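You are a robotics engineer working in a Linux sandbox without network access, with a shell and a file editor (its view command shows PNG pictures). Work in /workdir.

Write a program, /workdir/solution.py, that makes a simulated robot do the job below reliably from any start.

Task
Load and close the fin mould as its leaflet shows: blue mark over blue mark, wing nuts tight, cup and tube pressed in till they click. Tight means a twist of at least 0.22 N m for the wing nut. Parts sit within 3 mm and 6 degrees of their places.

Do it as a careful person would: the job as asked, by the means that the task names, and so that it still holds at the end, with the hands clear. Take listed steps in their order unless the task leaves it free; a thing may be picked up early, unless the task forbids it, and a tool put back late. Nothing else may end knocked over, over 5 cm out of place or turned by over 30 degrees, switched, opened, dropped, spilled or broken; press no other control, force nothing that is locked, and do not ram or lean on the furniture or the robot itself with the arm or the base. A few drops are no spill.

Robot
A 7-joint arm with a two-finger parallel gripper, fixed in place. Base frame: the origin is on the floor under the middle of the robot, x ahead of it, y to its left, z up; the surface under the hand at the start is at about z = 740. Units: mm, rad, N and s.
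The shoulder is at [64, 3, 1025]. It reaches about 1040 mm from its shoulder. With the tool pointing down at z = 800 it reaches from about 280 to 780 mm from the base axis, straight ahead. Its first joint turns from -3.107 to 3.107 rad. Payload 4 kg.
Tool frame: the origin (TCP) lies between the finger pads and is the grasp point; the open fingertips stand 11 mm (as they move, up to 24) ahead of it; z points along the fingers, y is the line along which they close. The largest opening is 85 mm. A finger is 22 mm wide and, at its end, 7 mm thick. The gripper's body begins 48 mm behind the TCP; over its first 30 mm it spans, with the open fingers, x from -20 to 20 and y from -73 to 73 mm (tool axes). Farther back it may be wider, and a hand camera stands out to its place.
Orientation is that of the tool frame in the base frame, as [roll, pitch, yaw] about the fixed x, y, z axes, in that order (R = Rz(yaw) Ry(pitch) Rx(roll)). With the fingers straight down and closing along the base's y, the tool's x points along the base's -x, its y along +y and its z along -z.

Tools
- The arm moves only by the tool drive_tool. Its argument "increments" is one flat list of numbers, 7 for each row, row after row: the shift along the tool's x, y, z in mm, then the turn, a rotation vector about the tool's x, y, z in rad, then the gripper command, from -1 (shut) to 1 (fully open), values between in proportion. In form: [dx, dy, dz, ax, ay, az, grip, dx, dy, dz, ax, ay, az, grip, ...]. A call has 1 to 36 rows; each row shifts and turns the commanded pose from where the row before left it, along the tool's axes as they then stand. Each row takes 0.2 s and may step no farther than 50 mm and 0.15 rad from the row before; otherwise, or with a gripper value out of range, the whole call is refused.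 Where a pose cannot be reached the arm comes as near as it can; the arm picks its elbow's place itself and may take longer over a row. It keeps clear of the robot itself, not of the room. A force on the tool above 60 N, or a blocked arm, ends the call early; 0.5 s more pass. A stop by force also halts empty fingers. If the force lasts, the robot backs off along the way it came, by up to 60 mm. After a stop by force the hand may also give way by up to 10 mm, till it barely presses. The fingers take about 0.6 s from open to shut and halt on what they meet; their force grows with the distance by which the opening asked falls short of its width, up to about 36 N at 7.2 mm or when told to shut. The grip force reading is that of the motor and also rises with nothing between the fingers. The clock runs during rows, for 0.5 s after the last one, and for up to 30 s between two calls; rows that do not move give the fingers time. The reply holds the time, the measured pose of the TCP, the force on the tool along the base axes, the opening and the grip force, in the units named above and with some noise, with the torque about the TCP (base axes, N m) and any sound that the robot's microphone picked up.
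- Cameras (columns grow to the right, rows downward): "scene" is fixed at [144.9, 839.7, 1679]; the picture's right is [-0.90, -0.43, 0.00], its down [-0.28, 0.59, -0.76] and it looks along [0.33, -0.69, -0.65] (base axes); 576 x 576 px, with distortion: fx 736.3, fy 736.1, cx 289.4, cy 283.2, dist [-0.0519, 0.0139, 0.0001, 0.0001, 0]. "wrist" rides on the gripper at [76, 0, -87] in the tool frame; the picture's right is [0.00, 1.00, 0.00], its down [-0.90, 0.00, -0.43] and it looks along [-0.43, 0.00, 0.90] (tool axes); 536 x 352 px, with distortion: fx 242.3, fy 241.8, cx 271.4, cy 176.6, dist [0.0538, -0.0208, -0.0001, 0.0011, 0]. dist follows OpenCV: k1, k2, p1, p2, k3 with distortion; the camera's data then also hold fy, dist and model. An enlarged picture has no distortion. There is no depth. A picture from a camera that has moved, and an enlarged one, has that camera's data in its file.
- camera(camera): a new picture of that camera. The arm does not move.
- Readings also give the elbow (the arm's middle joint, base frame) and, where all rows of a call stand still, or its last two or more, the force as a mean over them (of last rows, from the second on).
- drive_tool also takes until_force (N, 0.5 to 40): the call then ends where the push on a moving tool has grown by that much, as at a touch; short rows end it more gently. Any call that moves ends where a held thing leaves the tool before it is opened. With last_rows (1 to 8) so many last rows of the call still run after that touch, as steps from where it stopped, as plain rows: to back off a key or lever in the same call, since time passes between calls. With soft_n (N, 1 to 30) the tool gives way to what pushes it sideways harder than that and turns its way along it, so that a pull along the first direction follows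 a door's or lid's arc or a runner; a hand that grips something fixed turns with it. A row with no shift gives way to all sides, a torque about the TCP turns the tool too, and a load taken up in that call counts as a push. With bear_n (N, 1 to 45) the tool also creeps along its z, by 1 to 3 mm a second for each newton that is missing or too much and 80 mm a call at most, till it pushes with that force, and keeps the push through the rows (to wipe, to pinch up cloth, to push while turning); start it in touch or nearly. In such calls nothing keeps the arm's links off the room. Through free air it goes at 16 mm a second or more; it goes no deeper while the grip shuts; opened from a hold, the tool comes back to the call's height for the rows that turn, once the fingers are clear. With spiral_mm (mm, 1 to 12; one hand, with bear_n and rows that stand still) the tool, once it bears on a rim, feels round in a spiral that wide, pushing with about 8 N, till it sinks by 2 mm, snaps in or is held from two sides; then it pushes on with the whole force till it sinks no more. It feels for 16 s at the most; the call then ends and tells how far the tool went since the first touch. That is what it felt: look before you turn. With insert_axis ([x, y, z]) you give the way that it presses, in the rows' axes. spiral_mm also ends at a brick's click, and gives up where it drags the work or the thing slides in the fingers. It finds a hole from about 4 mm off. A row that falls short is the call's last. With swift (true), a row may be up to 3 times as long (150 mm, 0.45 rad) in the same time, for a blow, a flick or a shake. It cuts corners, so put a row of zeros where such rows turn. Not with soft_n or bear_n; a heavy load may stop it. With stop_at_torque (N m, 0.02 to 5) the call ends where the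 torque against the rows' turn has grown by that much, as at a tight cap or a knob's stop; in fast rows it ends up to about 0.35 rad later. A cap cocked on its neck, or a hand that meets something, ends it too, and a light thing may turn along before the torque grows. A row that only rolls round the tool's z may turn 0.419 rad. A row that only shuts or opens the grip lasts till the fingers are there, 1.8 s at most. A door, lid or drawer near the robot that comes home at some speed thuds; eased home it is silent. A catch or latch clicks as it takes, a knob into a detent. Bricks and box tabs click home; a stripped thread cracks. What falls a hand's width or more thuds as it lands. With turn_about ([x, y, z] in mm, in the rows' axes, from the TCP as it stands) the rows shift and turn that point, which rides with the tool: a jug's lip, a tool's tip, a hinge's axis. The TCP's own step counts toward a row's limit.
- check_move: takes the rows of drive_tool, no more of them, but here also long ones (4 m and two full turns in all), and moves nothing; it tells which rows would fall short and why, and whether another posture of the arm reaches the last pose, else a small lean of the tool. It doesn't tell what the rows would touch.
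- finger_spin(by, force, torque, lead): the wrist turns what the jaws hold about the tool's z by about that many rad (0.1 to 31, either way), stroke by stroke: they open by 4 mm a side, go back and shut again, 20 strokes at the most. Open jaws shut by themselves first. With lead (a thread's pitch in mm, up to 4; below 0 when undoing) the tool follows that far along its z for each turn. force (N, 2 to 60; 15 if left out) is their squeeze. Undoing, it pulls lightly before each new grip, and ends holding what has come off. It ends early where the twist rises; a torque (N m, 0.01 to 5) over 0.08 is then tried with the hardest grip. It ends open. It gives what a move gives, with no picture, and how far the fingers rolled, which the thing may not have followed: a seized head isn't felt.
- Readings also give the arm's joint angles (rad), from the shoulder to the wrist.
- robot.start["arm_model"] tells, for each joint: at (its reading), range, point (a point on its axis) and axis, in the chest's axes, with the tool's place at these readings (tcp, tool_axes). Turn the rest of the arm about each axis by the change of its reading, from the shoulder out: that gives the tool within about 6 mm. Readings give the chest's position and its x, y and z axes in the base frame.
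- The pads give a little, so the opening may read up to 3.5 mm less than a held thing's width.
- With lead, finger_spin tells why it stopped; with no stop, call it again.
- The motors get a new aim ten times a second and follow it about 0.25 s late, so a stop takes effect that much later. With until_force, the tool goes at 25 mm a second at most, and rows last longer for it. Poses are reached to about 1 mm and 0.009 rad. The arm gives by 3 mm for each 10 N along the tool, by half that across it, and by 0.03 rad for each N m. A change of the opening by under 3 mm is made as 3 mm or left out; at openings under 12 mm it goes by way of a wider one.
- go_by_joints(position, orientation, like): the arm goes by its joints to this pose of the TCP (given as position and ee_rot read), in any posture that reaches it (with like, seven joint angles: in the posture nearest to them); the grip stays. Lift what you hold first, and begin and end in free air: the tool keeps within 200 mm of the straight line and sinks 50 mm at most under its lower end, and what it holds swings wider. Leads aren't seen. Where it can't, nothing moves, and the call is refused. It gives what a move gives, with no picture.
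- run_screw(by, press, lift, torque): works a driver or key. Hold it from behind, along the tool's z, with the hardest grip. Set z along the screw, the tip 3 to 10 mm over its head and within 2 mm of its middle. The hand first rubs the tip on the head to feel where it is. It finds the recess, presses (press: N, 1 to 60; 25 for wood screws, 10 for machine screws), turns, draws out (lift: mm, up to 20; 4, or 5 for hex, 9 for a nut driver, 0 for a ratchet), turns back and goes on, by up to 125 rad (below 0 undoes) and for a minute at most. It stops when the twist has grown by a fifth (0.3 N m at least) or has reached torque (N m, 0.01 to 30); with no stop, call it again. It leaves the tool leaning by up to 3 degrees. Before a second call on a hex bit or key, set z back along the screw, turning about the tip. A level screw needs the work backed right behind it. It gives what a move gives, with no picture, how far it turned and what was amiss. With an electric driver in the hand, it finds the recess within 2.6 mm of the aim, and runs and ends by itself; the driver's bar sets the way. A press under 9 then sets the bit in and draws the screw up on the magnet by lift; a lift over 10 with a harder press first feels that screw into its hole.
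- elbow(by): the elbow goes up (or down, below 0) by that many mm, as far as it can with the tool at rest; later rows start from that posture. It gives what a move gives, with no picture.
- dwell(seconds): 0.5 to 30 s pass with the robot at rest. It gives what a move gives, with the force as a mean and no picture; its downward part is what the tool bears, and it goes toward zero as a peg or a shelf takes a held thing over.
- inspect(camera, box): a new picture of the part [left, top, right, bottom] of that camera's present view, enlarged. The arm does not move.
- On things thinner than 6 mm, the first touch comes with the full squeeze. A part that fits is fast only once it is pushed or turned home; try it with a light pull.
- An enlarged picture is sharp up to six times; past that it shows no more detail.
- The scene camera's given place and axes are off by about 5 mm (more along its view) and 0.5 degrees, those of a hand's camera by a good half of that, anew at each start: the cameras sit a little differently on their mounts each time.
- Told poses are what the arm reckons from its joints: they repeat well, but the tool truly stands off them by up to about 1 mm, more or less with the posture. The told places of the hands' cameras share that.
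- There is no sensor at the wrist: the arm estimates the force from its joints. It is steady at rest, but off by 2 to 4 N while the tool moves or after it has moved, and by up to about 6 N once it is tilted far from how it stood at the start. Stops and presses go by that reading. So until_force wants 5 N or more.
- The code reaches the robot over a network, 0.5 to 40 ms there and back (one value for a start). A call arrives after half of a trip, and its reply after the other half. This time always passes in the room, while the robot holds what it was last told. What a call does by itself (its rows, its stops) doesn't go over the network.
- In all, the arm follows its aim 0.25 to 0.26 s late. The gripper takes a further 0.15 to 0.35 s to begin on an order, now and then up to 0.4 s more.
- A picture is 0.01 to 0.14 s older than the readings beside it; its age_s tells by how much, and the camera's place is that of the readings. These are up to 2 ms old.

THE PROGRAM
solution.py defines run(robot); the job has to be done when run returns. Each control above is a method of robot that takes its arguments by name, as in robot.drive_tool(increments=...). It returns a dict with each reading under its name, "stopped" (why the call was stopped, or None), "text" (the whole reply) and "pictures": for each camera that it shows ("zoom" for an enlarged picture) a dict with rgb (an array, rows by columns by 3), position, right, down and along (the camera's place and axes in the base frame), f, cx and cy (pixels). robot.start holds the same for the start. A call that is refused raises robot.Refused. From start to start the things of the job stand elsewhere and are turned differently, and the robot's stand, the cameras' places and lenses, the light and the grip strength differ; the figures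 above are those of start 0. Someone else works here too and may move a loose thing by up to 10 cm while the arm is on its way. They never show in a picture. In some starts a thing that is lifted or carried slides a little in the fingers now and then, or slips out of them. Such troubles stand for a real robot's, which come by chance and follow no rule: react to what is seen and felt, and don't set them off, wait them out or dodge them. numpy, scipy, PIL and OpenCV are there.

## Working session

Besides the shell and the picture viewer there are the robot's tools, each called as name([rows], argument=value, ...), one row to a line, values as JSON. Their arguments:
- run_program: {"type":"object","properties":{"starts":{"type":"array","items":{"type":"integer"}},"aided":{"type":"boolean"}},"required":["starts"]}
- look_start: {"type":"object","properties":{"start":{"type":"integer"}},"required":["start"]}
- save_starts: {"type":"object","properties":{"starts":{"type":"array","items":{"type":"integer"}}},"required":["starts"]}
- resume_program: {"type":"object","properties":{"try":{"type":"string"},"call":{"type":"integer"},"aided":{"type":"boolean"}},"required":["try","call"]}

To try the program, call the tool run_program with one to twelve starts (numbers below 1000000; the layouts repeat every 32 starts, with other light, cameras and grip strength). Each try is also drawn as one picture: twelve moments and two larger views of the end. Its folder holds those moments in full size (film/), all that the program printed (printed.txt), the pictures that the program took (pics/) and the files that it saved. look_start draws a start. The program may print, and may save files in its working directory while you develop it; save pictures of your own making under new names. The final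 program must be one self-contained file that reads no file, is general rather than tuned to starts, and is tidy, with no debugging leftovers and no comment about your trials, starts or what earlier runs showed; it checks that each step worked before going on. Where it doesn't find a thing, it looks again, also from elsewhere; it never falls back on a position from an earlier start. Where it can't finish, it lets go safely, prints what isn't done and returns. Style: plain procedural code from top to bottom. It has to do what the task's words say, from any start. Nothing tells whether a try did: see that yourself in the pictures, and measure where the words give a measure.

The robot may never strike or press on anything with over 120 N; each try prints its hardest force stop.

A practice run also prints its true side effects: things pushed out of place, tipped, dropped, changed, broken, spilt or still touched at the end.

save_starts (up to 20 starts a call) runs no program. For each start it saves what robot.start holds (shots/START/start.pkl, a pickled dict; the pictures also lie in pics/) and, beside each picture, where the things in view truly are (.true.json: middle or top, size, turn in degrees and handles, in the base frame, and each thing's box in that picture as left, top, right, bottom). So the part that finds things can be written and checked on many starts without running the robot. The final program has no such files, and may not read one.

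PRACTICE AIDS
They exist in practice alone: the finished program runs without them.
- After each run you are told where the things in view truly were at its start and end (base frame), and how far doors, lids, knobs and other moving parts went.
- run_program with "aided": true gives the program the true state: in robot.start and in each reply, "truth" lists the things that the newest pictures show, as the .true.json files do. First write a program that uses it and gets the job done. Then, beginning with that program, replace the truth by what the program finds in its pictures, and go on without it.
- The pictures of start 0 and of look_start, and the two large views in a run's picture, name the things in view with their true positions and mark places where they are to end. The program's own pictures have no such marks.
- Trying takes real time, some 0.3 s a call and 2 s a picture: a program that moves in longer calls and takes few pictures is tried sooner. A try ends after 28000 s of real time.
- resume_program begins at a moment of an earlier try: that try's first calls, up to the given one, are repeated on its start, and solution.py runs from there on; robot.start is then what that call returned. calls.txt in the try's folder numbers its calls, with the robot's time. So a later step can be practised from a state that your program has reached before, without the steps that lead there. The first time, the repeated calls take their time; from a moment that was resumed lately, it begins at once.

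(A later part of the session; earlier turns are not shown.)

```bash
cd /workdir && cat src/b_shapes.py src/c_fit.py
```

```text
# ---------------------------------------------------------------- shapes

def shape(solids, marks=(), spacing=2.0):
    """A thing as convex solids and closed lines on their faces."""
    corners = np.vstack(solids)
    planes = [np.unique(ConvexHull(solid).equations.round(4), axis=0) for solid in solids]
    middle = (corners.min(0) + corners.max(0)) / 2
    return Bag(solids=solids, marks=[along(mark, spacing) for mark in marks], planes=planes,
               spacing=spacing, corners=corners, middle=middle, radius=norm(corners - middle).max())


DOWEL_HOLES = [(-90, 36), (90, 36)]
STUDS = [(-94, -8), (94, -8)]
PINS = [(-47, 12), (-47, -14)]
CUP_HOLE = (-50, -8)
VENT = (52, 13)
FACE, FLOOR, LID = 34.0, 25.5, 52.0    # over the bench: the base's face, its cavity, the top's face
BLUE_MARK = (-60, -30), (-52, -41)
FIN = [(-18, 28.9), (108.5, 26.5), (114, 17.8), (104.2, 2.2), (78.8, -13.8), (37.5, -26), (-18, -29)]
WING = [(7, 2.5), (15.6, 7), (21.1, 14.8), (19.6, 21.2), (14.8, 21.5), (7, 11)]
PLATE, FLANGE = ((-109.8, 109.8), (-54.8, 54.8)), ((-122, 122), (-73, 73))
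HANDLE = (-23.5, 29.2), (-9, 9)


def stud_solids(foot):
    return [lathe((4, foot), (4, 59), (3.03, 60), x=x, y=y) for x, y in STUDS]


def pin_solids(foot):
    return [lathe((3, foot), (3, 36), (1.56, 39.4), x=x, y=y) for x, y in PINS]


def cavity_walls():
    """The base above the cavity's floor, as the piece beyond each side of the cavity."""
    plate = rectangle(*PLATE, 0)[:, :2].astype(np.float32)
    rim = np.array(FIN) + np.mean(PINS, 0)
    walls = []
    for a, b in zip(rim, np.roll(rim, -1, 0)):
        way = 300 * unit(b - a)
        beyond = np.float32([a - way, b + way, b + way + way[::-1] * (-1, 1), a - way + way[::-1] * (-1, 1)])
        outline = cv2.intersectConvexConvex(plate, beyond)[1][:, 0]
        walls.append(np.vstack([level(outline, FLOOR - 1), level(outline, FACE)]))
    return walls


def top_marks(z):
    return ([rectangle(*PLATE, z), rectangle(*BLUE_MARK, z)]
            + [circle(5.1, z - 0.4, *CUP_HOLE), circle(4.1, z - 0.4, *VENT)]
            + [circle(5.15, z - 1.1, x, y) for x, y in DOWEL_HOLES + STUDS])


SHAPES = {
    'base': shape(
        [block(*FLANGE, (0, 12)), block(*PLATE, (12, FACE))] + stud_solids(FACE) + pin_solids(FACE),
        [rectangle(*FLANGE, 12), rectangle(*PLATE, FACE), rectangle(*BLUE_MARK, FACE)]
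        + [circle(5.2, FACE - 0.8, x, y) for x, y in DOWEL_HOLES]
        + [circle(3.03, 60, x, y) for x, y in STUDS] + [circle(1.56, 39.4, x, y) for x, y in PINS], spacing=5),
    'hollow': shape(
        [block(*FLANGE, (0, 12)), block(*PLATE, (12, FLOOR))] + cavity_walls() + stud_solids(FACE) + pin_solids(FLOOR)),
    'closed': shape(
        [block(*FLANGE, (0, 12)), block(*PLATE, (12, LID)), block(*HANDLE, (LID, LID + 30))] + stud_solids(LID),
        [rectangle(*FLANGE, 12)] + top_marks(LID), spacing=5),
    'top': shape([block(*PLATE, (0, 18)), block(*HANDLE, (18, 48))], top_marks(18), spacing=5),
    'core': shape(
        [np.vstack([level(FIN, 0), level(FIN, 17)])],
        [circle(7.5, z, 0, y) for y in (-13, 13) for z in (0.9, 16.1)], spacing=4),
    'dowel': shape(
        [lathe((3.55, 0), (5, 4), (5, 32), (3.55, 36))], [circle(3.55, 0), circle(3.55, 36)], spacing=2.5),
    'bush': shape(
        [lathe((6.95, 0.4), (6.95, 16.6))], [circle(r, z) for r in (4.15, 6.5) for z in (0, 17)]),
    'nut': shape(
        [lathe((11.5, 0), (11.5, 2.6)), lathe((7.5, 2.6), (7.5, 10.8))]
        + [np.array([(side * x, y, z) for x, z in WING for y in (-1.5, 1.5)]) for side in (-1, 1)],
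        [circle(4.8, 11), circle(7.1, 11), circle(4.8, 0)]),
    'cup': shape(
        [lathe((15.2, 8), (16, 8.8), (16, 39.7), (15.7, 40)), lathe((4.4, 0), (4.85, 0.5), (4.85, 8))],
        [circle(13.7, 40), circle(3, 0)]),
    'tube': shape(
        [lathe((6.5, 8), (6.5, 49.5), (6, 50)), lathe((3.4, 0), (3.85, 0.5), (3.85, 8))],
        [circle(3.95, 50)], spacing=2.5),
    'block': shape(
        [block((-98, 98), (-24, 24), (0, 18))], [circle(5.5, 17.5, x) for x in (-73, -28, 74)], spacing=5),
}


def tip(width):
    """How far the fingertips stand ahead of the TCP at this opening."""
    return np.sqrt(57.15 ** 2 - (width / 2 - 5.5) ** 2) - 32.5


def hand_boxes(width):
    """The hand in the tool frame as boxes: fingers first, then its body, camera and wrist."""
    y, z = width / 2, tip(width)
    finger = [((-11, 11), (y, y + 7), (z - 38, z)),
              ((-8, 8), (y + 7, y + 14.5), (z - 38, z - 2)),
              ((-14, 14), (y + 7, y + 23), (z - 38, z - 22)),
              ((-19, 19), (min(y, 12), y + 32), (z - 65, z - 38))]
    other = [(xs, (-ys[1], -ys[0]), zs) for xs, ys, zs in finger]
    wide = max(y + 32, 64)
    return finger + other + [
        ((-20, 20), (-wide, wide), (-85, -48)), ((-38, 38), (-45, 45), (-140, -72)),
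        ((-46, 46), (-46, 46), (-360, -140)), ((63, 101), (-14, 14), (-118, -81)),
        ((40, 90), (-48, 48), (-170, -135)), ((-66, -38), (-20, 20), (-150, -95))]


# ---------------------------------------------------------------- pictures and fitting

OPPONENT = np.array([[0.33, 0.33, 0.33], [1.9, -1.9, 0], [0.95, 0.95, -1.9]], np.float32)


def make_view(picture, tool, width, held=()):
    """A picture with its camera, and with the fingers and held thing that hide parts of it."""
    fingers = shape([block(*box) + block(*[(-1, 1)] * 3) for box in hand_boxes(width)[:9]])
    return Bag(rgb=picture['rgb'], told=tool @ lens.nominal, f=picture['f'],
               centre=np.array([picture['cx'], picture['cy']]), size=np.array(picture['rgb'].shape[1::-1]),
               screens=[(fingers, tool), *held], masks={})


@lru_cache(14)
def tones(view):
    """Brightness as a share of the light round about, and two colour differences as shares of brightness."""
    image = cv2.GaussianBlur(cv2.transform(view.rgb.astype(np.float32), OPPONENT), (0, 0), 1.0)
    light = image[..., 0]
    return image / np.dstack([cv2.blur(light, (61, 61)) + 20, light + 25, light + 25])


def camera_of(view):
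    return view.told @ lens.mount


def project(view, points):
    seen = apply(inv(camera_of(view)), points)
    return view.centre + view.f * lens.scale * seen[..., :2] / np.maximum(seen[..., 2:], 1)


def cast(view, pixels, z):
    """Where the rays through these pixels meet the level z."""
    C = camera_of(view)
    flat = (np.asarray(pixels, float) - view.centre) / (view.f * lens.scale)
    rays = flat @ C[:3, :2].T + C[:3, 2]
    return C[:3, 3] + rays * (z - C[2, 3]) / rays[..., 2:]


def within(view, pixels, border=3):
    return ((pixels > border) & (pixels < view.size - 1 - border)).all(-1)


def pixels_per_mm(view, point):
    return view.f / max(apply(inv(view.told), point)[2], 50)


def sample(image, pixels):
    return cv2.remap(image, pixels.astype(np.float32), None, cv2.INTER_LINEAR, borderMode=cv2.BORDER_REPLICATE)


def hidden(eye, points, screens):
    """Which points lie behind or inside any solid of the screens."""
    gone = np.zeros(len(points), bool)
    for form, T in screens:
        back = inv(T)
        start, ends = apply(back, eye), apply(back, points)
        for planes in form.planes:
            a = planes[:, :3] @ start + planes[:, 3] + 0.15
            b = ends @ planes[:, :3].T + planes[:, 3] + 0.15
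            crossing = a / np.where(a == b, 1e-9, a - b)
            enter = np.where(a > b, crossing, 0).max(1)
            leave = np.where(a < b, crossing, 2).min(1)
            gone |= (enter < leave) & (norm(ends - start) * (1 - enter) > 2.5)
    return gone


def edges(form, T, view, screens=()):
    """Points on the edges that a shape at T shows in the view, and the edges' normals there."""
    eye = camera_of(view)[:3, 3]
    lines = list(form.marks)
    for solid in form.solids:
        hull = cv2.convexHull(project(view, apply(T, solid)).astype(np.float32), returnPoints=False)
        lines.append(along(solid[hull.ravel()], form.spacing))
    points = apply(T, np.vstack([line[0] for line in lines]))
    ways = np.vstack([line[1] for line in lines]) @ T[:3, :3].T
    pixels = project(view, points)
    normals = unit(project(view, points + 0.1 * ways) - pixels)[:, ::-1] * (1, -1)
    shown = within(view, pixels)
    shown[shown] = ~hidden(eye, points[shown], [(form, T), *view.screens, *screens])
    return points[shown], normals[shown]


@lru_cache(24)
def edge_field(view, blur):
    """Strength (0 to 1) and doubled direction of the colour edges, seen at this scale in pixels."""
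    smooth = cv2.GaussianBlur(tones(view), (0, 0), blur) if blur > 1 else tones(view)
    right, down = (cv2.Sobel(smooth, -1, *order, ksize=1, scale=blur / 2) for order in ((1, 0), (0, 1)))
    xx, yy, xy = (np.einsum('ijk,ijk->ij', a, b) for a, b in ((right, right), (down, down), (right, down)))
    return np.dstack([xx - yy, 2 * xy]) / (xx + yy + 0.025 ** 2)[..., None]


def agreement(form, T, views, shifts, blur, screens=()):
    """How well the pictures show the shape's edges (about 0 to 1), for each shift of T."""
    total, count = np.zeros(len(shifts)), 0
    for view in views:
        points, normals = edges(form, T, view, screens)
        if len(points):
            field = edge_field(view, max(1.0, round(2 * blur * pixels_per_mm(view, points[0])) / 2))
            doubled = np.stack([normals[:, 0] ** 2 - normals[:, 1] ** 2, 2 * normals.prod(1)], 1)
            total += np.einsum('spc,pc->s', sample(field, project(view, points + shifts[:, None])), doubled)
            count += len(points)
    return total / (count + 10)


def quality(form, T, views, screens=()):
    return agreement(form, T, views, np.zeros((1, 3)), 0.35, screens)[0]


def slide_search(form, guesses, views, reach, step, screens=()):
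    """Each guess, slid sideways to where it agrees best with the pictures; the best come first."""
    line = np.arange(-reach, reach + step / 2, step)
    shifts = block(line, line, [0])
    found = []
    for T in guesses:
        scores = agreement(form, T, views, shifts, 0.6 * step, screens) - 0.004 * norm(shifts)
        found.append((scores.max(), pose(shifts[scores.argmax()]) @ T))
    return [T for _, T in sorted(found, key=lambda item: -item[0])]


def snap(view, points, normals, window):
    """Offset in pixels from each point to the nearest strong edge along its normal, and a weight."""
    reach = max(window * pixels_per_mm(view, points[0]), 2.0)
    steps = np.linspace(-reach, reach, 2 * int(min(reach, 12) * 2) + 1)
    lines = project(view, points)[:, None] + steps[None, :, None] * normals[:, None]
    half = normals[:, None] * max(0.75, reach / 12)
    slope = norm(sample(tones(view), lines + half) - sample(tones(view), lines - half))
    peaks = (slope[:, 1:-1] >= slope[:, :-2]) & (slope[:, 1:-1] > slope[:, 2:])
    best = (peaks * np.sqrt(slope[:, 1:-1]) * np.exp(-(steps[1:-1] / reach) ** 2)).argmax(1)
    rows = np.arange(len(points))
    a, b, c = (slope[rows, best + k] for k in range(3))
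    offset = steps[best + 1] + (steps[1] - steps[0]) * (a - c) / np.minimum(2 * (a - 2 * b + c), -1e-6)
    return offset, peaks[rows, best] * b ** 2 / (b ** 2 + 0.06 ** 2)


def refine(form, T, views, leeway, windows=(2, 1.2, 0.7, 0.5), screens=(), axes=np.eye(3), calibrate=False):
    """Fit the pose T of a shape to the pictures.

    leeway tells how far it may be off along and about the axes.
    With calibrate, the camera's mount and focal length are fitted too.
    """
    pivot = pose(apply(T, form.middle))
    pivot[:3, :3] = np.transpose(axes)
    leeway = np.array([*leeway, *([4, 4, 4, 0.01, 0.01, 0.01, 0.01] if calibrate else [])]) + 1e-6
    mount, scale = lens.mount, lens.scale

    def motion(x):
        if calibrate:
            lens.mount, lens.scale = mount @ pose(x[6:9], x[9:12]), scale * (1 + x[12])
        return pivot @ pose(x[:3], x[3:6]) @ inv(pivot)

    x = np.zeros(len(leeway))
    for window in windows:
        M = motion(x)
        pairs = []
        for view in views:
            points, normals = edges(form, M @ T, view, screens)
            if len(points):
                offset, weight = snap(view, points, normals, window)
                goal = project(view, points) + offset[:, None] * normals
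                pairs.append((view, apply(inv(M), points), normals / pixels_per_mm(view, points[0]), goal, weight))
        if not pairs:
            break

        def misses(x):
            M = motion(x)
            return np.concatenate([((project(view, apply(M, points)) - goal) * normals).sum(1)
                                   for view, points, normals, goal, _ in pairs])

        weight = np.concatenate([pair[4] for pair in pairs])
        miss = misses(x)
        slopes = np.stack([misses(x + nudge) - miss for nudge in np.diag(leeway * 1e-3)], 1) * 1e3
        step = np.zeros(len(x))
        for _ in range(5):
            trust = weight / (1 + ((miss + slopes @ step) / (0.4 * window)) ** 2) / 0.6 ** 2
            step = -np.linalg.solve(slopes.T * trust @ slopes + np.eye(len(x)), slopes.T @ (trust * miss) + x / leeway)
        x = x + step * leeway
    return motion(x) @ T
```

```bash
cd /workdir && cat src/d_world.py src/f_look.py
```

```text
# ---------------------------------------------------------------- what stands where

MAP_CORNER, MAP_SIZE = np.array([50, -750]), np.array([1100, 1500])


def mould_kind():
    return 'closed' if any(step.kind == 'top' for step in world.done) else 'base'


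def seated():
    """The parts that sit in the mould, each as (shape, pose)."""
    return [(SHAPES[step.kind], world.mould @ step.seat) for step in world.done if step.kind != 'top']


def scenery(skip=None):
    """Everything known but the one thing to skip, each as (shape, pose)."""
    body = SHAPES['closed' if mould_kind() == 'closed' else 'hollow']
    mould = [] if world.mould is None else [(body, world.mould), *seated()]
    return mould + world.leaflet + world.obstacles + [(SHAPES[t.kind], t.T) for t in world.loose if t is not skip]


def around(T, form, skip=None):
    """The known things that are near enough to hide a part of this one."""
    middle = apply(T, form.middle)
    return [(other, at) for other, at in scenery(skip)
            if norm(apply(at, other.middle) - middle) < other.radius + form.radius + 40]


def height_map(things):
    """The height of the highest thing over each square millimetre of the bench."""
    heights = np.full(MAP_SIZE, BENCH, np.float32)
    for form, T in things:
        for solid, planes in zip(form.solids, form.planes):
            corners = apply(T, solid)
            outline = cv2.convexHull((corners[:, :2] - MAP_CORNER).round().astype(np.int32))[:, 0]
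            low = np.clip(outline.min(0), 0, MAP_SIZE - 1)
            inside = np.zeros(np.clip(outline.max(0) + 1, low + 1, MAP_SIZE) - low, np.uint8)
            cv2.fillConvexPoly(inside, np.ascontiguousarray((outline - low)[:, ::-1], np.int32), 1)
            cells = np.argwhere(inside) + low
            roofs = planes @ inv(T)
            roofs = roofs[roofs[:, 2] > 0.2]
            z = -((cells + MAP_CORNER) @ roofs[:, :2].T + roofs[:, 3]) / roofs[:, 2]
            z = np.clip(z.min(1), corners[:, 2].min(), corners[:, 2].max())
            heights[tuple(cells.T)] = np.maximum(heights[tuple(cells.T)], z)
    return heights


def widened(heights, margin):
    return cv2.dilate(heights, cv2.getStructuringElement(cv2.MORPH_ELLIPSE, (2 * margin + 1,) * 2))


def height_at(heights, points):
    cells = np.clip((points[..., :2] - MAP_CORNER + 0.5).astype(int), 0, MAP_SIZE - 1)
    return heights[cells[..., 0], cells[..., 1]]


def headroom(heights, poses, points):
    """For each pose, how far the points that ride on it could sink before they meet something."""
    batches = (apply(some, points) for some in np.array_split(poses, len(poses) * len(points) // 100000 + 1))
    return np.concatenate([(placed[..., 2] - height_at(heights, placed)).min(-1) for placed in batches])


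# ---------------------------------------------------------------- finding things

def turns(count, tilt=np.eye(4), full=2 * np.pi):
    return [spin(full * i / count) @ tilt for i in range(count)]


def flips(*angles):
    return [spin(angle + half) for angle in angles for half in (0, np.pi)]


def tipped(count, *tilts, full=2 * np.pi):
    return [way for tilt in tilts for way in turns(count, lean(tilt), full)]


def propped(*angles):
    """The ways of a flat part that rests with one side on something."""
    tilts = [pose(turn=side * np.array(turn)) for side in (-1, 1)
             for turn in ((0.15, 0, 0), (0.35, 0, 0), (0, 0.1, 0), (0, 0.22, 0))]
    return [flip @ tilt for flip in flips(*angles) for tilt in tilts]


def looks(count, colour, areas, anchor, least, *rests):
    """count: how many the job has. colour, areas (square mm), anchor: the patch that gives one away, and where on
    it that lies. least: the quality that a true fit has. rests: groups of ways that it rests, the usual one first.
    """
    return Bag(count=count, colour=colour, areas=areas, anchor=anchor, least=least, rests=rests)


SQUARE = (-0.05, 0, 0.05)
LOOKS = {
    'base': looks(1, 'blue', (150, 800), (-45, -46.5, FACE), 0.55, flips(*SQUARE)),
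    'closed': looks(1, 'blue', (150, 800), (-45, -46.5, LID), 0.55, flips(*SQUARE)),
    'top': looks(1, 'blue', (150, 800), (-45, -46.5, 18), 0.58, flips(*SQUARE), propped(*SQUARE)),
    'core': looks(1, 'green', (3000, 9000), (37, 5, 17), 0.58, flips(*np.linspace(-0.25, 0, 6)),
                  propped(-0.2, -0.12, -0.04)),
    'cup': looks(1, 'red', (400, 2200), (0, 0, 22), 0.6, tipped(24, 1.35, 1.57, 1.8), turns(1), tipped(16, 0.65, 1)),
    'tube': looks(1, 'grey', (40, 1100), (0, 0, 38), 0.5, turns(1), tipped(36, np.pi / 2), tipped(18, 0.3, 0.65, 1.1)),
    'nut': looks(2, 'grey', (90, 1000), (0, 0, 7), 0.42, turns(12, full=np.pi), turns(24, pose(turn=(2.06, 0, 0)))),
    'bush': looks(2, 'brass', (25, 420), (0, 0, 15), 0.52, turns(1), tipped(12, np.pi / 2, full=np.pi), tipped(12, 0.7)),
    'dowel': looks(2, 'grey', (14, 420), (0, 0, 35), 0.44, turns(1), tipped(18, np.pi / 2, full=np.pi),
                   tipped(14, 0.5, 1.1)),
}


def colour_mask(view, colour):
    if not view.masks:
        logs = np.log(cv2.GaussianBlur(view.rgb.astype(np.float32), (0, 0), 0.8) + 8)
        a, b = logs[..., 0] - logs[..., 1], logs[..., 1] - logs[..., 2]
        ground = cv2.medianBlur(np.clip(128 + 100 * (a + b), 0, 255).astype(np.uint8), 81) / 100 - 1.28
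        pale = (abs(a) < 0.1) & (abs(b) < 0.14)
        view.masks.update(blue=(a < -0.3) & (b < -0.33), green=(a < -0.07) & (b > 0.13),
                          red=(a > 0.62) & (b < a - 0.45), brass=(b > 0.42) & (b > a + 0.3),
                          pale=pale, grey=pale & (abs(a + b - ground) > 0.11))
    return cv2.morphologyEx(view.masks[colour].astype(np.uint8), cv2.MORPH_OPEN, np.ones((2, 2), np.uint8))


def patches(views, colour, smallest, largest):
    """Patches of a colour on the bench; those seen most steeply come first."""
    found = []
    for view in views:
        for contour in cv2.findContours(colour_mask(view, colour), cv2.RETR_EXTERNAL, cv2.CHAIN_APPROX_NONE)[0]:
            outline = cast(view, contour[:, 0], BENCH)
            moments = cv2.moments(cv2.convexHull(outline[:, :2].astype(np.float32)))
            if smallest < moments['m00'] < largest:
                place = np.array([moments['m10'] / moments['m00'], moments['m01'] / moments['m00'], BENCH])
                found.append(Bag(view=view, outline=outline, place=place, pixel=project(view, place),
                                 way=np.arctan2(2 * moments['mu11'], moments['mu20'] - moments['mu02']) / 2))
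    return sorted(found, key=lambda patch: norm(patch.place - patch.view.told[:3, 3]))


def filling(kind, T, views):
    """How much more of its colour the pictures show inside the thing's outline than just outside."""
    shares = []
    for view in views:
        pixels = project(view, apply(T, SHAPES[kind].corners))
        if within(view, pixels).all():
            outline = along(cv2.convexHull(pixels.astype(np.float32))[:, 0], 2)[0]
            rings = outline.mean(0) + np.multiply.outer((0.3, 0.6, 1.6), outline - outline.mean(0))
            shares.append(sample(colour_mask(view, LOOKS[kind].colour), rings).mean(1) @ (0.5, 0.5, -1))
    return np.mean(shares or [0])


def find_leaflet(views):
    """The leaflet, as a wedge that leans back from the first long sharp border of its white."""
    points = np.zeros((0, 3))
    for patch in patches(views, 'pale', 3000, np.inf):
        sharp = norm(sample(edge_field(patch.view, 1.5), project(patch.view, patch.outline)[None])[0]) > 0.6
        points = np.vstack([points, patch.outline[sharp]])
    points = points[(points[:, 0] > 550) & (abs(points[:, 1] - 50) < 400)]
    lines = []
    for angle in np.arange(-0.6, 0.6, 0.015):
        local = apply(spin(-angle), points)
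        for offset in np.unique(local[:, 0] // 4) * 4:
            run = np.unique(local[abs(local[:, 0] - offset) < 4, 1] // 5) * 5
            if len(run) >= 16:
                run = max((run[(run >= first) & (run < first + 430)] for first in run), key=len)
                lines.append(Bag(length=len(run), angle=angle, offset=offset, ends=np.percentile(run, (2, 98))))
    if not lines:
        return []
    longest = max(lines, key=lambda line: line.length)
    foot = min((line for line in lines if line.angle == longest.angle and line.length > 0.6 * longest.length),
               key=lambda line: line.offset)
    spare = max(15, 435 - np.ptp(foot.ends))
    wedge = [(x, y, z) for x, z in ((0, 0), (0, 8), (125, 270), (200, 0)) for y in foot.ends + (-spare, spare)]
    return [(shape([np.array(wedge)]), spin(foot.angle) @ pose((foot.offset, 0, BENCH)))]


def rested(form, turn, floor):
    """The shape, turned so, with its lowest point on that floor."""
    return pose((0, 0, floor - apply(turn, form.corners)[:, 2].min())) @ turn


def upright(T):
    return T[2, 2] > 0.999


def best_fit(kind, guesses, views, reach, step, screens=(), slack=0.0):
    """The best of the guesses, fitted to the pictures, and its quality."""
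    form = SHAPES[kind]
    middle = apply(guesses[0], form.middle)
    views = [v for v in views if within(v, project(v, middle), -0.5 * form.radius * pixels_per_mm(v, middle))]
    corners = apply(guesses[0], form.corners)
    views.sort(key=lambda view: norm(middle - view.told[:3, 3]) - 500 * within(view, project(view, corners)).mean())
    pair = views[:1] + [view for view in views if norm(view.told[:3, 3] - views[0].told[:3, 3]) > 20][:1]
    fits = []
    for T in slide_search(form, guesses, pair, reach, step, screens)[:6 if kind == 'cup' else 3]:
        leeway = (3, 3, slack, 0, 0, 0.1) if upright(T) else (3, 3, 2 + slack, 0.1, 0.1, 0.1)
        windows = (6, 4, 2, 1.2, 0.8) if form.radius > 50 else (2.5, 1.5, 1, 0.6)
        T = refine(form, T, views, leeway, windows, screens)
        sunk = 0 if upright(T) else max(0, BENCH - 2 - apply(T, form.corners)[:, 2].min())
        fits.append((quality(form, T, views, screens) - 0.05 * sunk, T))
    return max(fits, key=lambda fit: fit[0])


def covered(patch, flat_too):
    """Whether a known thing explains the patch. Large flat ones may be left out, since parts can lie on them."""
    things = [(Bag(planes=[planes for solid, planes in zip(form.solids, form.planes)
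                           if flat_too or np.ptp(solid, axis=0).max() < 60]), T) for form, T in scenery()]
    return hidden(camera_of(patch.view)[:3, 3], patch.place[None], things + world.leaflet)[0]


def floors_under(patch, heights, rise):
    """The levels on which a thing may rest whose point, so high over them, shows in the patch."""
    levels = BENCH + np.array([0, 12, 17.5, FLOOR, FACE, LID])[:, None]
    spots = cast(patch.view, patch.pixel, levels + rise)
    near = height_at(heights, spots[:, None] + block((-4, 4), (-4, 4), [0]))
    return {BENCH, *levels[(abs(near - levels) < 2).any(1), 0]}


def search(kind, views, ways, floor=None, slack=0.0):
    """(quality, pose) of all that may be such a thing on that floor, or else on whatever is under it."""
    sort, form = LOOKS[kind], SHAPES[kind]
    anchor = sort.anchor if upright(ways[0]) or form.radius > 50 else form.middle
    reach, step = (21, 3) if form.radius > 50 else (7.5, 1.5)
    heights = height_map(scenery())
    found, tried = [], []
    for patch in patches(views, sort.colour, *sort.areas):
        if covered(patch, floor == BENCH):
            continue
        rests = [rested(form, spin(patch.way) @ way, 0) for way in ways]
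        for level in [floor] if floor else floors_under(patch, heights, apply(rests[0], anchor)[2]):
            points = [apply(T, anchor) for T in rests]
            spots = [cast(patch.view, patch.pixel, level + point[2]) for point in points]
            if spots[0][0] > 260 and all(norm(spots[0] - other) > 5 for other in tried):
                tried.append(spots[0])
                guesses = [pose(spot - point) @ T for spot, point, T in zip(spots, points, rests)]
                found.append(best_fit(kind, guesses, views, reach, step, around(guesses[0], form), slack))
    return [fit for fit in found if fit[0] > 0.25]


# ---------------------------------------------------------------- looking

def photo(box, with_load=True):
    picture = arm.robot.inspect(camera='wrist', box=[float(edge) for edge in box])['pictures']['zoom']
    held = [(SHAPES[arm.held.kind], arm.tool @ arm.held.T)] if arm.held and with_load else []
    return make_view(picture, arm.tool, arm.width, held)


def look(point, radius, with_load=True):
    """An enlarged picture of what lies within the radius of the point."""
    seen = apply(inv(arm.tool @ lens.nominal @ lens.mount), point)
    depth = max(seen[2], 40)
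    half = lens.size / 2 * np.clip(2 * radius * lens.f / depth / lens.size[1], 1 / 6, 1)
    middle = np.clip(lens.centre + lens.f * seen[:2] / depth, half, lens.size - half)
    return photo([*(middle - half), *(middle + half)], with_load)


def look_twice(point, radius, distance):
    """Pictures of the point from two sides."""
    set_opening(85)
    views = []
    for side in (-55, 55):
        travel(vantage(point, (side, -20, distance)))
        views.append(look(point, radius))
    return views


def scan():
    """Overlapping pictures of the whole bench; each scan looks from other places than the one before."""
    world.scans += 1
    heading, x = ((np.pi / 2, 550), (-np.pi / 2, 535), (np.pi / 2, 510))[(world.scans - 1) % 3]
    jaws(85)
    rows = np.linspace(-460, 460, 9)
    views = []
    for y in rows[::-1] if arm.tool[1, 3] > 0 else rows:
        travel(pose((x - 30 * (abs(y) > 400), y, BENCH + 250)) @ spin(heading) @ DOWN)
        for left in (0, 0.245, 0.49):
            views.append(photo(np.array([left, 0.05, left + 0.51, 0.56]) * np.tile(lens.size, 2)))
    return views


def fit_mould(views, screens=()):
    """Fit the mould's pose anew, since it slides easily; tell whether the pictures bear it out."""
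    form, screens = SHAPES[mould_kind()], [*screens, *seated()]
    guesses = [world.mould @ spin(angle) for angle in (0, -0.02, 0.02, -0.04, 0.04)]
    T = slide_search(form, guesses, views, 7.5, 1.5, screens)[0]
    T = refine(form, T, views, (2, 2, 0, 0, 0, 0.02), screens=screens)
    good = quality(form, T, views, screens) > 0.42
    if good:
        world.mould = T
    return good


def find_mould(views):
    if world.mould is not None and fit_mould(views):
        return
    world.mould = None
    sort = LOOKS[mould_kind()]
    score, T = max(search(mould_kind(), views, sort.rests[0], BENCH, 5), key=lambda fit: fit[0], default=(0, None))
    if score < sort.least:
        raise Trouble('the mould is not to be seen')
    world.mould = raised(T, BENCH - T[2, 3])


def calibrate(views):
    """Fit the camera's mount to pictures of the mould from several sides and heights."""
    middle = world.mould[:3, 3]
    heading = bearing(middle - arm.shoulder)
    views = list(views)
    for angle, end in ((2.2, -1), (0.8, 1), (-0.8, -1), (-2.2, 1)):
        point = apply(world.mould, (70 * end, 0, FACE))
        travel(raised(pose(point), 70) @ spin(heading + angle) @ DOWN)
        views += [look(point, 50), look(middle, 110)]
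    for windows in ((8, 6, 4, 3, 2), (1.5, 1, 0.7)):
        world.mould = refine(SHAPES['base'], world.mould, views, (5, 5, 0, 0, 0, 0.05), windows, calibrate=True)
    if quality(SHAPES['base'], world.mould, views) < 0.55:
        raise Trouble('the camera does not agree with the mould')


def usual_floor(kind):
    return BENCH + 10 * (kind == 'tube')


def middle_of(thing):
    return apply(thing.T, SHAPES[thing.kind].middle)


def doubts(thing):
    """How often a thing at this spot has turned out not to be there."""
    return sum(norm(middle_of(thing) - spot) < 12 for spot in world.mirages)


def recheck(thing, views, reach, slack=0.0):
    """Fit a loose thing to fresh pictures; it may have been moved."""
    form = SHAPES[thing.kind]
    middle, screens = middle_of(thing), around(thing.T, form, thing)
    angles = np.linspace(-0.5, 0.5, 7) if reach > 2 and (thing.kind == 'nut' or not upright(thing.T)) else [0]
    guesses = [raised(about(middle, spin(angle)) @ thing.T, z) for angle in angles for z in {0, -slack, slack}]
    _, T = best_fit(thing.kind, guesses, views, reach, 0.75, screens, slack)
    colourless = form.radius < 50 and not upright(T) and filling(thing.kind, T, views) < 0.2
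    if min(quality(form, T, [view], screens) for view in views) < LOOKS[thing.kind].least - 0.08 + 0.12 * colourless:
        world.mirages.append(middle)
        raise Trouble(f'the {thing.kind} is not where it was')
    thing.T = T


def examine(thing):
    """Measure a thing from two sides unless it stands as such things do; give the pictures."""
    radius = SHAPES[thing.kind].radius
    if upright(thing.T) and abs(thing.T[2, 3] - usual_floor(thing.kind)) < 0.5:
        return []
    views = look_twice(middle_of(thing), radius + 14, 175 + radius / 2)
    recheck(thing, views, 6, 3)
    return views


def borne_out(thing):
    try:
        examine(thing)
    except Trouble:
        return False
    return True


def collect(kind, views):
    """Note the things of this kind that are still missing.

    After the first survey they may have fallen anywhere. Then what was not there at first, and lies near the
    last mishap, is the more likely.
    """
    sort, form = LOOKS[kind], SHAPES[kind]
    missing = sort.count - sum(thing.kind == kind for thing in world.loose + world.done)
    if not missing:
        return
    fits = [(0.1, *fit) for fit in search(kind, views, sort.rests[0], usual_floor(kind))]
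    for ways, bonus in zip(sort.rests, (0, 0, -0.1) if world.first_views else ()):
        fits += [(bonus, *fit) for fit in search(kind, views, ways, slack=1)]
    heights = height_map(scenery())
    ranked = []
    for bonus, score, T in fits:
        thing = Bag(kind=kind, T=T)
        news, odds = 0.5 * filling(kind, T, views), bonus - 0.2 * doubts(thing)
        if world.first_views:
            news -= 0.5 * filling(kind, T, world.first_views) + 0.7 * max(0, quality(form, T, world.first_views))
            odds -= 0.0004 * norm(middle_of(thing) - world.mishap)
        buried = height_at(heights, middle_of(thing)) > middle_of(thing)[2] + 5
        if score + (0 if bonus > 0 else news) > sort.least and not buried:
            ranked.append((score + news + odds, thing))
    tried = []
    for _, thing in sorted(ranked, key=lambda fit: -fit[0]):
        apart = all(norm(middle_of(other) - middle_of(thing)) > 10 for other in world.loose + tried)
        if missing and apart and len(tried) < 5:
            tried.append(thing)
            if not world.first_views or borne_out(thing):
                world.loose.append(thing)
                missing -= 1


def find_block(views):
    """The drilled block is found by the tube that stands in it."""
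    for thing in list(world.loose):
        if thing.kind == 'tube' and upright(thing.T) and abs(thing.T[2, 3] - usual_floor('tube')) < 2:
            guesses = [raised(thing.T, -10) @ turn @ pose((-18, 0, 0)) for turn in turns(90)]
            score, T = best_fit('block', guesses, views, 3, 3)
            if score > 0.35:
                world.loose.append(Bag(kind='block', T=T))


def survey():
    """Look over the whole bench and note afresh where everything is."""
    views = scan()
    world.leaflet = find_leaflet(views)
    known, world.loose = world.loose, []
    find_mould(views)
    if not world.first_views:
        collect('top', views)
        calibrate(views)
        world.loose = []
    for thing in known:
        screens = around(thing.T, SHAPES[thing.kind])
        score, thing.T = best_fit(thing.kind, [thing.T], views, 3, 1.5, screens)
        if score > (LOOKS[thing.kind].least - 0.05 if thing.kind in LOOKS else 0.3) and not doubts(thing):
            world.loose.append(thing)
    for kind in ('top', 'core', 'cup', 'tube', 'nut', 'bush', 'dowel'):
        collect(kind, views)
        if kind == 'tube' and all(thing.kind != 'block' for thing in world.loose):
            find_block(views)
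    world.first_views = world.first_views or views
```

```bash
cd /workdir && cat dev/trace.py dev/collect.py dev/drops.py dev/modeC.py tr.sh dev/t40.py; ls; ls runs 2>/dev/null | tail; ls tries | tail -30
```

```text
# ================================================================ DEV TRACE (not part of the final program)
import pickle, time, traceback, builtins
np.set_printoptions(suppress=True, linewidth=220, precision=2)
_depth = [0]; _views = []; _shots = [0]
_tracefile = open('trace.txt', 'w')
def _say(*a): builtins.print(f"{arm.reply['clock']:6.1f}" + '  ' * _depth[0], *a, file=_tracefile, flush=True)
def print(*a):
    _say('>>', *a)
    if 'is in place' not in a[0]: builtins.print(f"{arm.reply['clock']:.0f}", *a)
def _short(v):
    if isinstance(v, np.ndarray) and v.shape == (4, 4):
        return f"[{v[0,3]:.1f},{v[1,3]:.1f},{v[2,3]:.1f} h{np.degrees(bearing(v[:3,0])):.0f} t{np.degrees(np.arccos(min(1,abs(v[2,2])))):.1f}]"
    if isinstance(v, Bag):
        if hasattr(v, 'cost') and not hasattr(v, 'grip'): return 'NOWAY'
        if hasattr(v, 'cost'): return f"way(c{v.cost:.2f} w{v.width} o{v.opening} pick{_short(v.start@v.grip)} place{_short(v.goal@v.grip)})"
        return getattr(v, 'kind', 'bag') + (_short(v.T) if hasattr(v, 'T') else '')
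    if isinstance(v, (float, np.floating)): return f'{v:.2f}'
    if isinstance(v, (list, tuple, np.ndarray)): return '..'
    return str(v)
def _wrap(name, after=None):
    f = globals()[name]
    def g(*a, **k):
        head = name + '(' + ','.join(_short(x) for x in a) + ')'
        _depth[0] += 1
        try: r = f(*a, **k)
        finally: _depth[0] -= 1
        _say(head, '->', _short(r), after(r, *a) if after else '')
        return r
    globals()[name] = g
def _state(*a):
    r = arm.reply
    return f"{_short(arm.tool)} F{r['contact_force']} Tz{r['ft_torque'][2]} w{arm.width} q{np.round(r['joint angles'],1)[[2,5,6]]}" + (' CLICK' if arm.clicked else '')
_quality = quality; _lastq = [None]; _qs = []
def quality(form, T, views, screens=()):
    q = _quality(form, T, views, screens); _lastq[0] = (form, T, views, screens, q); _qs.append(q); return q
def _overlay(tag, form=None, T=None):
    f, t, views, screens, q = _lastq[0]
    form, T = form or f, t if T is None else T
    v = views[-1]; im = np.ascontiguousarray(v.rgb[:, :, ::-1]).astype(np.uint8)
    P, N = edges(form, T, v, screens)
    for u in project(v, P) if len(P) else []: cv2.circle(im, (int(u[0] * 16), int(u[1] * 16)), 12, (0, 255, 0), -1, cv2.LINE_AA, 4)
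    q = _quality(form, T, [v], screens); _shots[0] += 1
    cv2.putText(im, f"{_shots[0]} {tag} t{arm.reply['clock']:.0f} q{q:.2f}", (4, 16), 0, .55, (255, 255, 0), 1, cv2.LINE_AA)
    cv2.imwrite(f'o{_shots[0]:03d}_{tag}.jpg', im)
    return f'q{q:.2f} n{len(P)} #{_shots[0]}'
def _failing(name):
    f = globals()[name]
    def g(*a, **k):
        try: return f(*a, **k)
        except Trouble:
            _say(name, 'FAILED', _overlay(name + '_failed')); raise
    globals()[name] = g
_failing('recheck'); _failing('measure_load')
_wrap('recheck', lambda r, t, *a: _overlay('recheck'))
_wrap('measure_load', lambda r, *a: f"{arm.held.T[:3,3]} z{arm.held.T[:3,2]} x{arm.held.T[:3,0]} w{arm.width} " + _overlay('load', None, arm.tool @ arm.held.T))
_wrap('fit_mould', lambda r, *a: _short(world.mould) + ' ' + _overlay('mould'))
_wrap('find_in_seat', lambda r, s: (f'dz {r[2,3]-BENCH-s.seat[2,3]:.1f} proud {proud(s,r):.1f} ' if r is not None else '') + _overlay('seat', None, r))
_wrap('aim'); _wrap('unwind'); _wrap('calibrate', lambda *a: f'{lens.mount[:3,3]} {np.degrees(turn_of(lens.mount))} {lens.scale:.4f}')
_wrap('survey', lambda *a: ' '.join(_short(t) for t in world.loose) + ' leaflet ' + ' '.join(_short(T) for f, T in world.leaflet))
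_wrap('plan_move', lambda r, *a: '' if r.direct else 'VIA'); _wrap('drag', lambda *a: _state()); _wrap('put_down')
_wrap('lower', lambda *a: _state())
_wrap('sink', lambda r, s, *a: f'left {way_left(s):.1f}')
for _n in ('start_thread', 'twist_felt', 'tighten', 'press', 'take'): _wrap(_n, _state)
_note = note; _detail = open('detail.txt', 'w'); _named = set('take put_down travel glide settle lower jaws aim sink start_thread press tighten twist_felt let_go examine find_in_seat scan calibrate unwind clear_hand'.split())
def note(reply):
    _note(reply)
    _detail.write(f"{reply['clock']:6.1f} {'/'.join(f.name for f in traceback.extract_stack()[:-1] if f.name in _named)} {_state()} g{reply['gripper_force']} {(reply['stopped'] or '')[:60]}\n"); _detail.flush()
    odd = [l for l in reply['text'].splitlines() if l.split(':')[0] not in ('clock', 'position', 'ee_rot', 'contact_force', 'ft_torque', 'grip_width', 'gripper_force', 'joint angles', 'elbow', 'chest position', 'chest axes', 'mean force', "joints allow a turn about the tool's z of") and 'as much as was asked' not in l and reply['clock'] > 0]
    if odd: _say('!!', ' | '.join(odd)[:200], _state())
_scan = scan; _scans = []
def scan():
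    views = _scan()
    _scans.append([dict(rgb=v.rgb.astype(np.uint8), told=v.told, f=v.f, centre=v.centre, tool=v.screens[0][1]) for v in views])
    pickle.dump((_scans, lens.mount, lens.scale), open('scans.pkl', 'wb'))
    return views
_run = run
def run(robot):
    try: _run(robot)
    except Exception: builtins.print(traceback.format_exc())
    pickle.dump((_scans, lens.mount, lens.scale), open('scans.pkl', 'wb'))


# ================================================================ DEV COLLECT (records pictures; logs truth when aided, never uses it)
NAMES = dict(dowel='steel dowel', bush='brass bush', core='green fin core', top='mould top', nut='wing nut', cup='red pouring cup', tube='white vent tube')
_log = []; _last_truth = [None]; _surveys = []
def _things(): return dict(mould=world.mould, done=[(s.kind, s.seat) for s in world.done], loose=[(t.kind, t.T) for t in world.loose], mirages=list(world.mirages), mishap=world.mishap)
def _record(pic, tag, truth):
    _log.append(dict(png=cv2.imencode('.png', pic['rgb'])[1], pic={k: v for k, v in pic.items() if k != 'rgb'}, tool=arm.tool, width=arm.width, clock=arm.reply['clock'], tag=tag,
                     held=(arm.held.kind, arm.held.T) if arm.held else None, truth=truth, nominal=lens.nominal, lens=(lens.mount, lens.scale), joints=arm.reply['joint angles'], **_things()))
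def photo(box, with_load=True):
    reply = arm.robot.inspect(camera='wrist', box=[float(edge) for edge in box])
    picture = reply['pictures']['zoom']; _last_truth[0] = reply.get('truth')
    names = [f.name for f in traceback.extract_stack()[:-1] if f.name[0] not in '_<' and f.name not in ('g', 'look', 'run', 'do_step')]
    if 'scan' not in names: _record(picture, '/'.join(names[-3:]), reply.get('truth'))
    held = [(SHAPES[arm.held.kind], arm.tool @ arm.held.T)] if arm.held and with_load else []
    return make_view(picture, arm.tool, arm.width, held)
_survey2 = survey
def survey():
    _surveys.append(_things()); _survey2()
_note2 = note
def note(reply):
    _note2(reply)
    if getattr(arm, 'held', None) and reply.get('truth'):
        c = [t for t in reply['truth'] if t['name'] == NAMES[arm.held.kind]]
        if c:
            t = min(c, key=lambda t: norm(np.array(t['centre']) - arm.tool[:3, 3])); T = arm.tool @ arm.held.T
            _detail.write(f"{reply['clock']:6.1f}    TRUTH {arm.held.kind} in tool {apply(inv(arm.tool), t['centre'])} belief {apply(arm.held.T, SHAPES[arm.held.kind].middle)} tilt {t['tilt']} vs {np.degrees(np.arccos(np.clip(T[2,2],-1,1))):.0f} yaw {t['yaw']}\n")
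_run2 = run
def run(robot):
    _run2(robot)
    pickle.dump(_log, open('log.pkl', 'wb')); pickle.dump(_surveys, open('surveys.pkl', 'wb'))


# ================================================================ DEV DROPS (fault injection: lets the part fall on its first carry)
import random
DROP_KINDS = dict(dowel=1, bush=1, core=1, top=1, nut=1, cup=1, tube=1)
_dropped = set(); _rng = [None]
_drive = drive
def drive(rows, **guards):
    k = len(world.done)
    if arm.held and not guards and len(rows) > 8 and k not in _dropped and traceback.extract_stack()[-2].name == 'travel':
        _dropped.add(k)
        _rng[0] = _rng[0] or random.Random(int(arm.robot.start['pictures']['wrist']['rgb'].sum()))
        if _rng[0].random() < DROP_KINDS[arm.held.kind]:
            n = _rng[0].randint(1, min(12, len(rows) - 3)); kind = arm.held.kind
            wide = float(np.clip((arm.width + 6) / 42.5 - 1, -1, 1))
            inc = [float(v) for i, row in enumerate(rows[:n + 3]) for v in (*row, arm.grip if i < n else wide)]
            arm.held = None; arm.grip = wide
            note(arm.robot.drive_tool(increments=inc))
            r = arm.robot.dwell(seconds=2); note(r)
            r = arm.robot.camera(camera='scene')
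            _say('DROP', kind, n, len(rows), _short(arm.tool), [(t['centre'], t['tilt']) for t in r.get('truth', []) if t['name'] == NAMES[kind]])
            raise Trouble(f'the {kind} was dropped')
    return _drive(rows, **guards)
SKIP_KINDS = ()
STOP_AFTER = 10
_do_step = do_step
def do_step(step):
    if step.kind in SKIP_KINDS or step.setbacks >= 4 or len(world.done) >= STOP_AFTER:
        if step.setbacks >= 4: print('GIVING UP ON', step.kind)
        if step.setbacks >= 4 and step.kind == 'top': step.setbacks = 99; raise Trouble('stop')
        world.done.append(step); return
    _do_step(step)
_collect = collect
def collect(kind, views):
    if LOOKS[kind].count > sum(thing.kind == kind for thing in world.loose + world.done): _collect(kind, views)
_wrap('borne_out')
SKIP_KINDS = ('dowel', 'bush')
#!/bin/bash
# tr.sh run t0 t1 [file] [width]
awk -v a=$2 -v b=$3 '$1>=a && $1<=b' /workdir/runs/$1/${4:-trace}.txt | cut -c1-${5:-200}
import sys; A=sys.argv; sys.argv=A[:1]
exec(open('/workdir/dev/t31.py').read())
print(arm.shoulder,arm.upper,arm.fore,arm.hand)
def side(T):
    forward=T[:3,2]; line=T[:3,3]-arm.hand*forward-arm.shoulder; stretch,way=norm(line),unit(line)
    c=np.clip((arm.fore**2+stretch**2-arm.upper**2)/(2*arm.fore*stretch),-1,1); left=unit(np.cross(UP,way))
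    fore=c*way-np.sqrt(1-c*c)*np.cross(way,left); hinge=np.cross(fore,forward)
    return np.arctan2(hinge@np.cross(fore,left),hinge@left)
for f in sorted(glob.glob('/workdir/runs/01[5-9]*/log.pkl')+glob.glob('/workdir/runs/02*/log.pkl')):
    run=f.split('/')[-2]; L=pickle.load(open(f,'rb')); tr=open(f.replace('log.pkl','trace.txt')).read().splitlines()
    bad=[float(l.split()[0]) for l in tr if 'out of reach' in l and 'joint' in l]
    last=None
    for d in L:
        T=d['tool']
        if 'joints' not in d or -T[2,2]>.9 or not(d['tag'].endswith('/take') or d['tag'].endswith('measure_load') and 'take' not in d['tag']): continue
        key=(d['tag'].split('/')[-2:][0],round(T[0,3]/20),round(T[1,3]/20))
        if key==last: continue
        last=key
        s,b,r=posture(T); q=np.array(d['joints'])
        flag='BAD' if any(0<t-d['clock']<22 for t in bad) and d['tag'].endswith('/take') else ''
        if flag or abs(side(T))>1.3 or b<.55: print(f"{run:12}{d['clock']:6.0f} {d['tag'][-14:]:15} r{norm(T[:2,3]):.0f} t{np.degrees(np.arccos(-T[2,2])):.0f} str{s:.0f} bend{b:.2f} side{side(T):5.2f} roll{r:5.2f} q3,5,6,7 {q[[2,4,5,6]].round(1)} {flag}")
__pycache__
build.sh
dev
mont.py
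pics
runs
shots
solution.py
src
start0
tr.sh
v
021_start19
021_start4
021_start5
021_start8
022_start11
022_start14
022_start15
022_start16
022_start3
022_start7ls: cannot access 'tries': No such file or directory
```

```bash
cd /workdir && grep -n "tube" runs/022_start7/trace.txt | cut -c1-220 | tail -60
```

```text
3:  37.5 survey() -> None top[480.8,428.7,740.0 h-101 t0.0] core[418.5,-136.5,740.0 h-92 t0.0] cup[518.3,-242.0,758.7 h-69 t89.4] tube[678.5,-96.0,750.0 h-31 t0.0] block[671.9,-76.6,740.0 h-71 t0.0] nut[674.3,184.4,740.0
18:  96.1 survey() -> None top[480.3,427.1,740.0 h-101 t0.0] cup[517.5,-242.8,756.7 h171 t89.6] tube[677.6,-96.2,750.0 h-30 t0.0] block[671.1,-77.5,740.0 h-72 t0.0] nut[673.4,184.0,740.0 h99 t0.0] nut[492.1,-108.7,740.0 
44: 179.8 survey() -> None cup[517.9,-241.2,759.0 h135 t88.7] tube[678.7,-96.1,750.0 h-28 t0.0] block[672.2,-76.5,740.0 h-71 t0.0] nut[674.6,184.5,740.0 h99 t0.0] nut[493.0,-108.3,740.0 h-64 t0.0] bush[518.1,-171.9,739.6
70: 268.3 survey() -> None cup[518.2,-241.9,760.2 h151 t87.8] tube[678.2,-96.2,750.0 h-31 t0.0] block[671.6,-76.8,740.0 h-71 t0.0] nut[674.6,184.8,740.0 h99 t0.0] bush[517.5,-172.0,739.6 h38 t0.0] bush[664.4,120.4,739.6 
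102: 516.4 survey() -> None cup[517.3,-243.5,757.5 h109 t88.3] tube[677.2,-96.3,750.0 h-32 t0.0] block[670.6,-77.6,740.0 h-72 t0.0] bush[516.9,-171.9,739.6 h37 t0.0] bush[663.3,120.1,739.6 h-30 t0.0] dowel[581.6,-35.5,74
140: 801.9 survey() -> None tube[678.3,-95.9,750.0 h-31 t0.0] block[671.9,-76.6,740.0 h-71 t0.0] bush[517.6,-171.9,739.6 h36 t0.0] bush[664.9,120.2,739.6 h-30 t0.0] dowel[582.2,-34.8,740.0 h-76 t0.0] dowel[470.4,-56.2,74
171: 875.9 plan_move(tube[678.3,-95.9,750.0 h-31 t0.0],..,False,0) -> way(c0.11 w13 o27 pick[678.3,-95.9,802.6 h59 t0.0] place[476.9,194.6,836.6 h81 t0.0]) 
172: 881.8   recheck(tube[678.3,-95.9,750.0 h59 t0.0],..,6) -> None q0.84 n69 #69
175: 890.1 take(tube[678.3,-95.9,750.0 h-31 t0.0],way(c0.11 w13 o27 pick[678.3,-95.9,802.6 h59 t0.0] place[476.9,194.6,836.6 h81 t0.0]),..) -> None [678.2,-96.0,831.1 h59 t0.1] F[-0.4, -0.4, 0.4] Tz0.08 w12.8 q[0.2 1.1 1
176: 895.2 DROP tube 7 24 [560.2,75.1,846.4 h72 t0.2] [([577.0, 49.0, 765.0], 0)]
177: 895.2 >> At the tube: the tube was dropped
180: 943.5     recheck(tube[577.2,48.4,740.9 h-58 t0.0],..,6,3) -> None q0.85 n73 #72
181: 943.5   borne_out(tube[577.2,48.4,740.9 h-58 t0.0]) -> True 
182: 943.5 survey() -> None block[672.0,-76.7,740.0 h-71 t0.0] bush[517.8,-171.7,739.6 h38 t0.0] bush[663.8,120.2,739.6 h-29 t0.0] dowel[582.4,-35.2,740.0 h-77 t0.0] dowel[470.3,-56.5,740.0 h-11 t0.0] tube[577.0,48.4,740
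184: 946.5 find_in_seat(tube) -> None q0.06 n69 #74
185: 951.2 recheck(tube[577.0,48.4,740.5 h-57 t0.0],..,6,3) -> None q0.85 n73 #75
186: 951.2 plan_move(tube[577.2,48.5,740.9 h-56 t0.0],..,False,0) -> way(c0.11 w13 o27 pick[577.2,48.5,793.5 h64 t0.0] place[476.7,194.5,836.6 h81 t0.0]) 
187: 956.5   recheck(tube[577.2,48.5,740.9 h64 t0.0],..,1.50) -> None q0.84 n73 #76
190: 965.9 take(tube[577.2,48.5,740.9 h-56 t0.0],way(c0.11 w13 o27 pick[577.2,48.5,793.5 h64 t0.0] place[476.7,194.5,836.6 h81 t0.0]),..) -> None [577.7,48.1,821.2 h65 t0.2] F[0.6, -0.4, 0.3] Tz-0.01 w12.8 q[0.  0.9 1.1]
195: 975.5 aim(tube,0,0) -> None 
199: 979.5 sink(tube) -> False left 6.3
204: 986.6 aim(tube,0,0) -> None 
208: 990.8 sink(tube) -> False left 4.9
213: 998.0 aim(tube,1.50,0) -> None 
216:1000.6 sink(tube) -> True left 3.6
218:1007.2 find_in_seat(tube) -> None q0.12 n69 #91
219:1007.2 >> At the tube: the tube is not in its seat
222:1058.2     recheck(tube[474.6,191.1,799.0 h158 t89.9],..,6,3) -> None q0.70 n51 #93
223:1058.2   borne_out(tube[474.6,191.1,799.0 h158 t89.9]) -> True 
224:1058.2 survey() -> None block[671.0,-77.4,740.0 h-71 t0.0] bush[517.2,-171.3,739.6 h39 t0.0] bush[662.9,120.1,739.6 h-29 t0.0] dowel[582.0,-35.5,740.0 h-76 t0.0] dowel[470.0,-56.8,740.0 h-9 t0.0] tube[475.6,191.0,799
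226:1061.2 find_in_seat(tube) -> None q0.16 n73 #95
227:1064.7 recheck(tube[475.6,191.0,799.3 h126 t89.8],..,6,3) -> None q0.71 n58 #96
228:1064.7 plan_move(tube[475.3,191.2,798.6 h-35 t89.7],..,False,4) -> way(c7.04 w50 o64 pick[459.3,169.9,816.0 h-16 t0.3] place[600.8,337.8,763.8 h14 t0.3]) VIA
229:1091.9   recheck(tube[475.3,191.2,798.6 h-16 t89.7],..,1.50) -> None q0.68 n45 #97
232:1102.2 take(tube[475.3,191.2,798.6 h-35 t89.7],way(c7.04 w50 o64 pick[459.3,169.9,816.0 h-16 t0.3] place[600.8,337.8,763.8 h14 t0.3]),..) -> None [458.4,170.6,832.7 h-16 t2.3] F[1.8, -0.6, -1.0] Tz0.11 w49.9 q[ 0.2  
236:1114.8 recheck(tube[604.2,364.1,746.4 h14 t89.8],..,6,3) -> None q0.77 n66 #100
237:1114.8 plan_move(tube[604.8,364.1,747.2 h14 t89.7],..,False,-1) -> way(c2.37 w13 o27 pick[616.8,315.8,767.9 h-76 t45.3] place[464.6,211.3,833.6 h-54 t45.0]) 
238:1119.7   recheck(tube[604.8,364.1,747.2 h104 t89.7],..,1.50) -> None q0.68 n69 #101
241:1128.8 take(tube[604.8,364.1,747.2 h14 t89.7],way(c2.37 w13 o27 pick[616.8,315.8,767.9 h-76 t45.3] place[464.6,211.3,833.6 h-54 t45.0]),..) -> None [616.6,315.3,776.6 h-75 t44.7] F[0.7, 1.3, 1.5] Tz0.3 w12.8 q[-0.1  
244:1139.8 aim(tube,0,0) -> None 
247:1142.1 sink(tube) -> True left 1.3
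249:1149.2 find_in_seat(tube) -> [476.5,195.0,785.3 h81 t0.3] dz 1.3 proud 1.3 q0.77 n69 #106
252:1160.4 press(tube,[476.5,195.0,785.3 h81 t0.3],38) -> None [475.7,194.0,869.9 h-30 t0.4] F[0.9, -0.2, -0.5] Tz-0.06 w0.0 q[ 0.4  0.9 -0.7] CLICK
254:1163.2 find_in_seat(tube) -> [476.3,194.5,784.8 h81 t0.1] dz 0.8 proud 0.8 q0.75 n69 #108
255:1163.2 >> The tube is in place.
```

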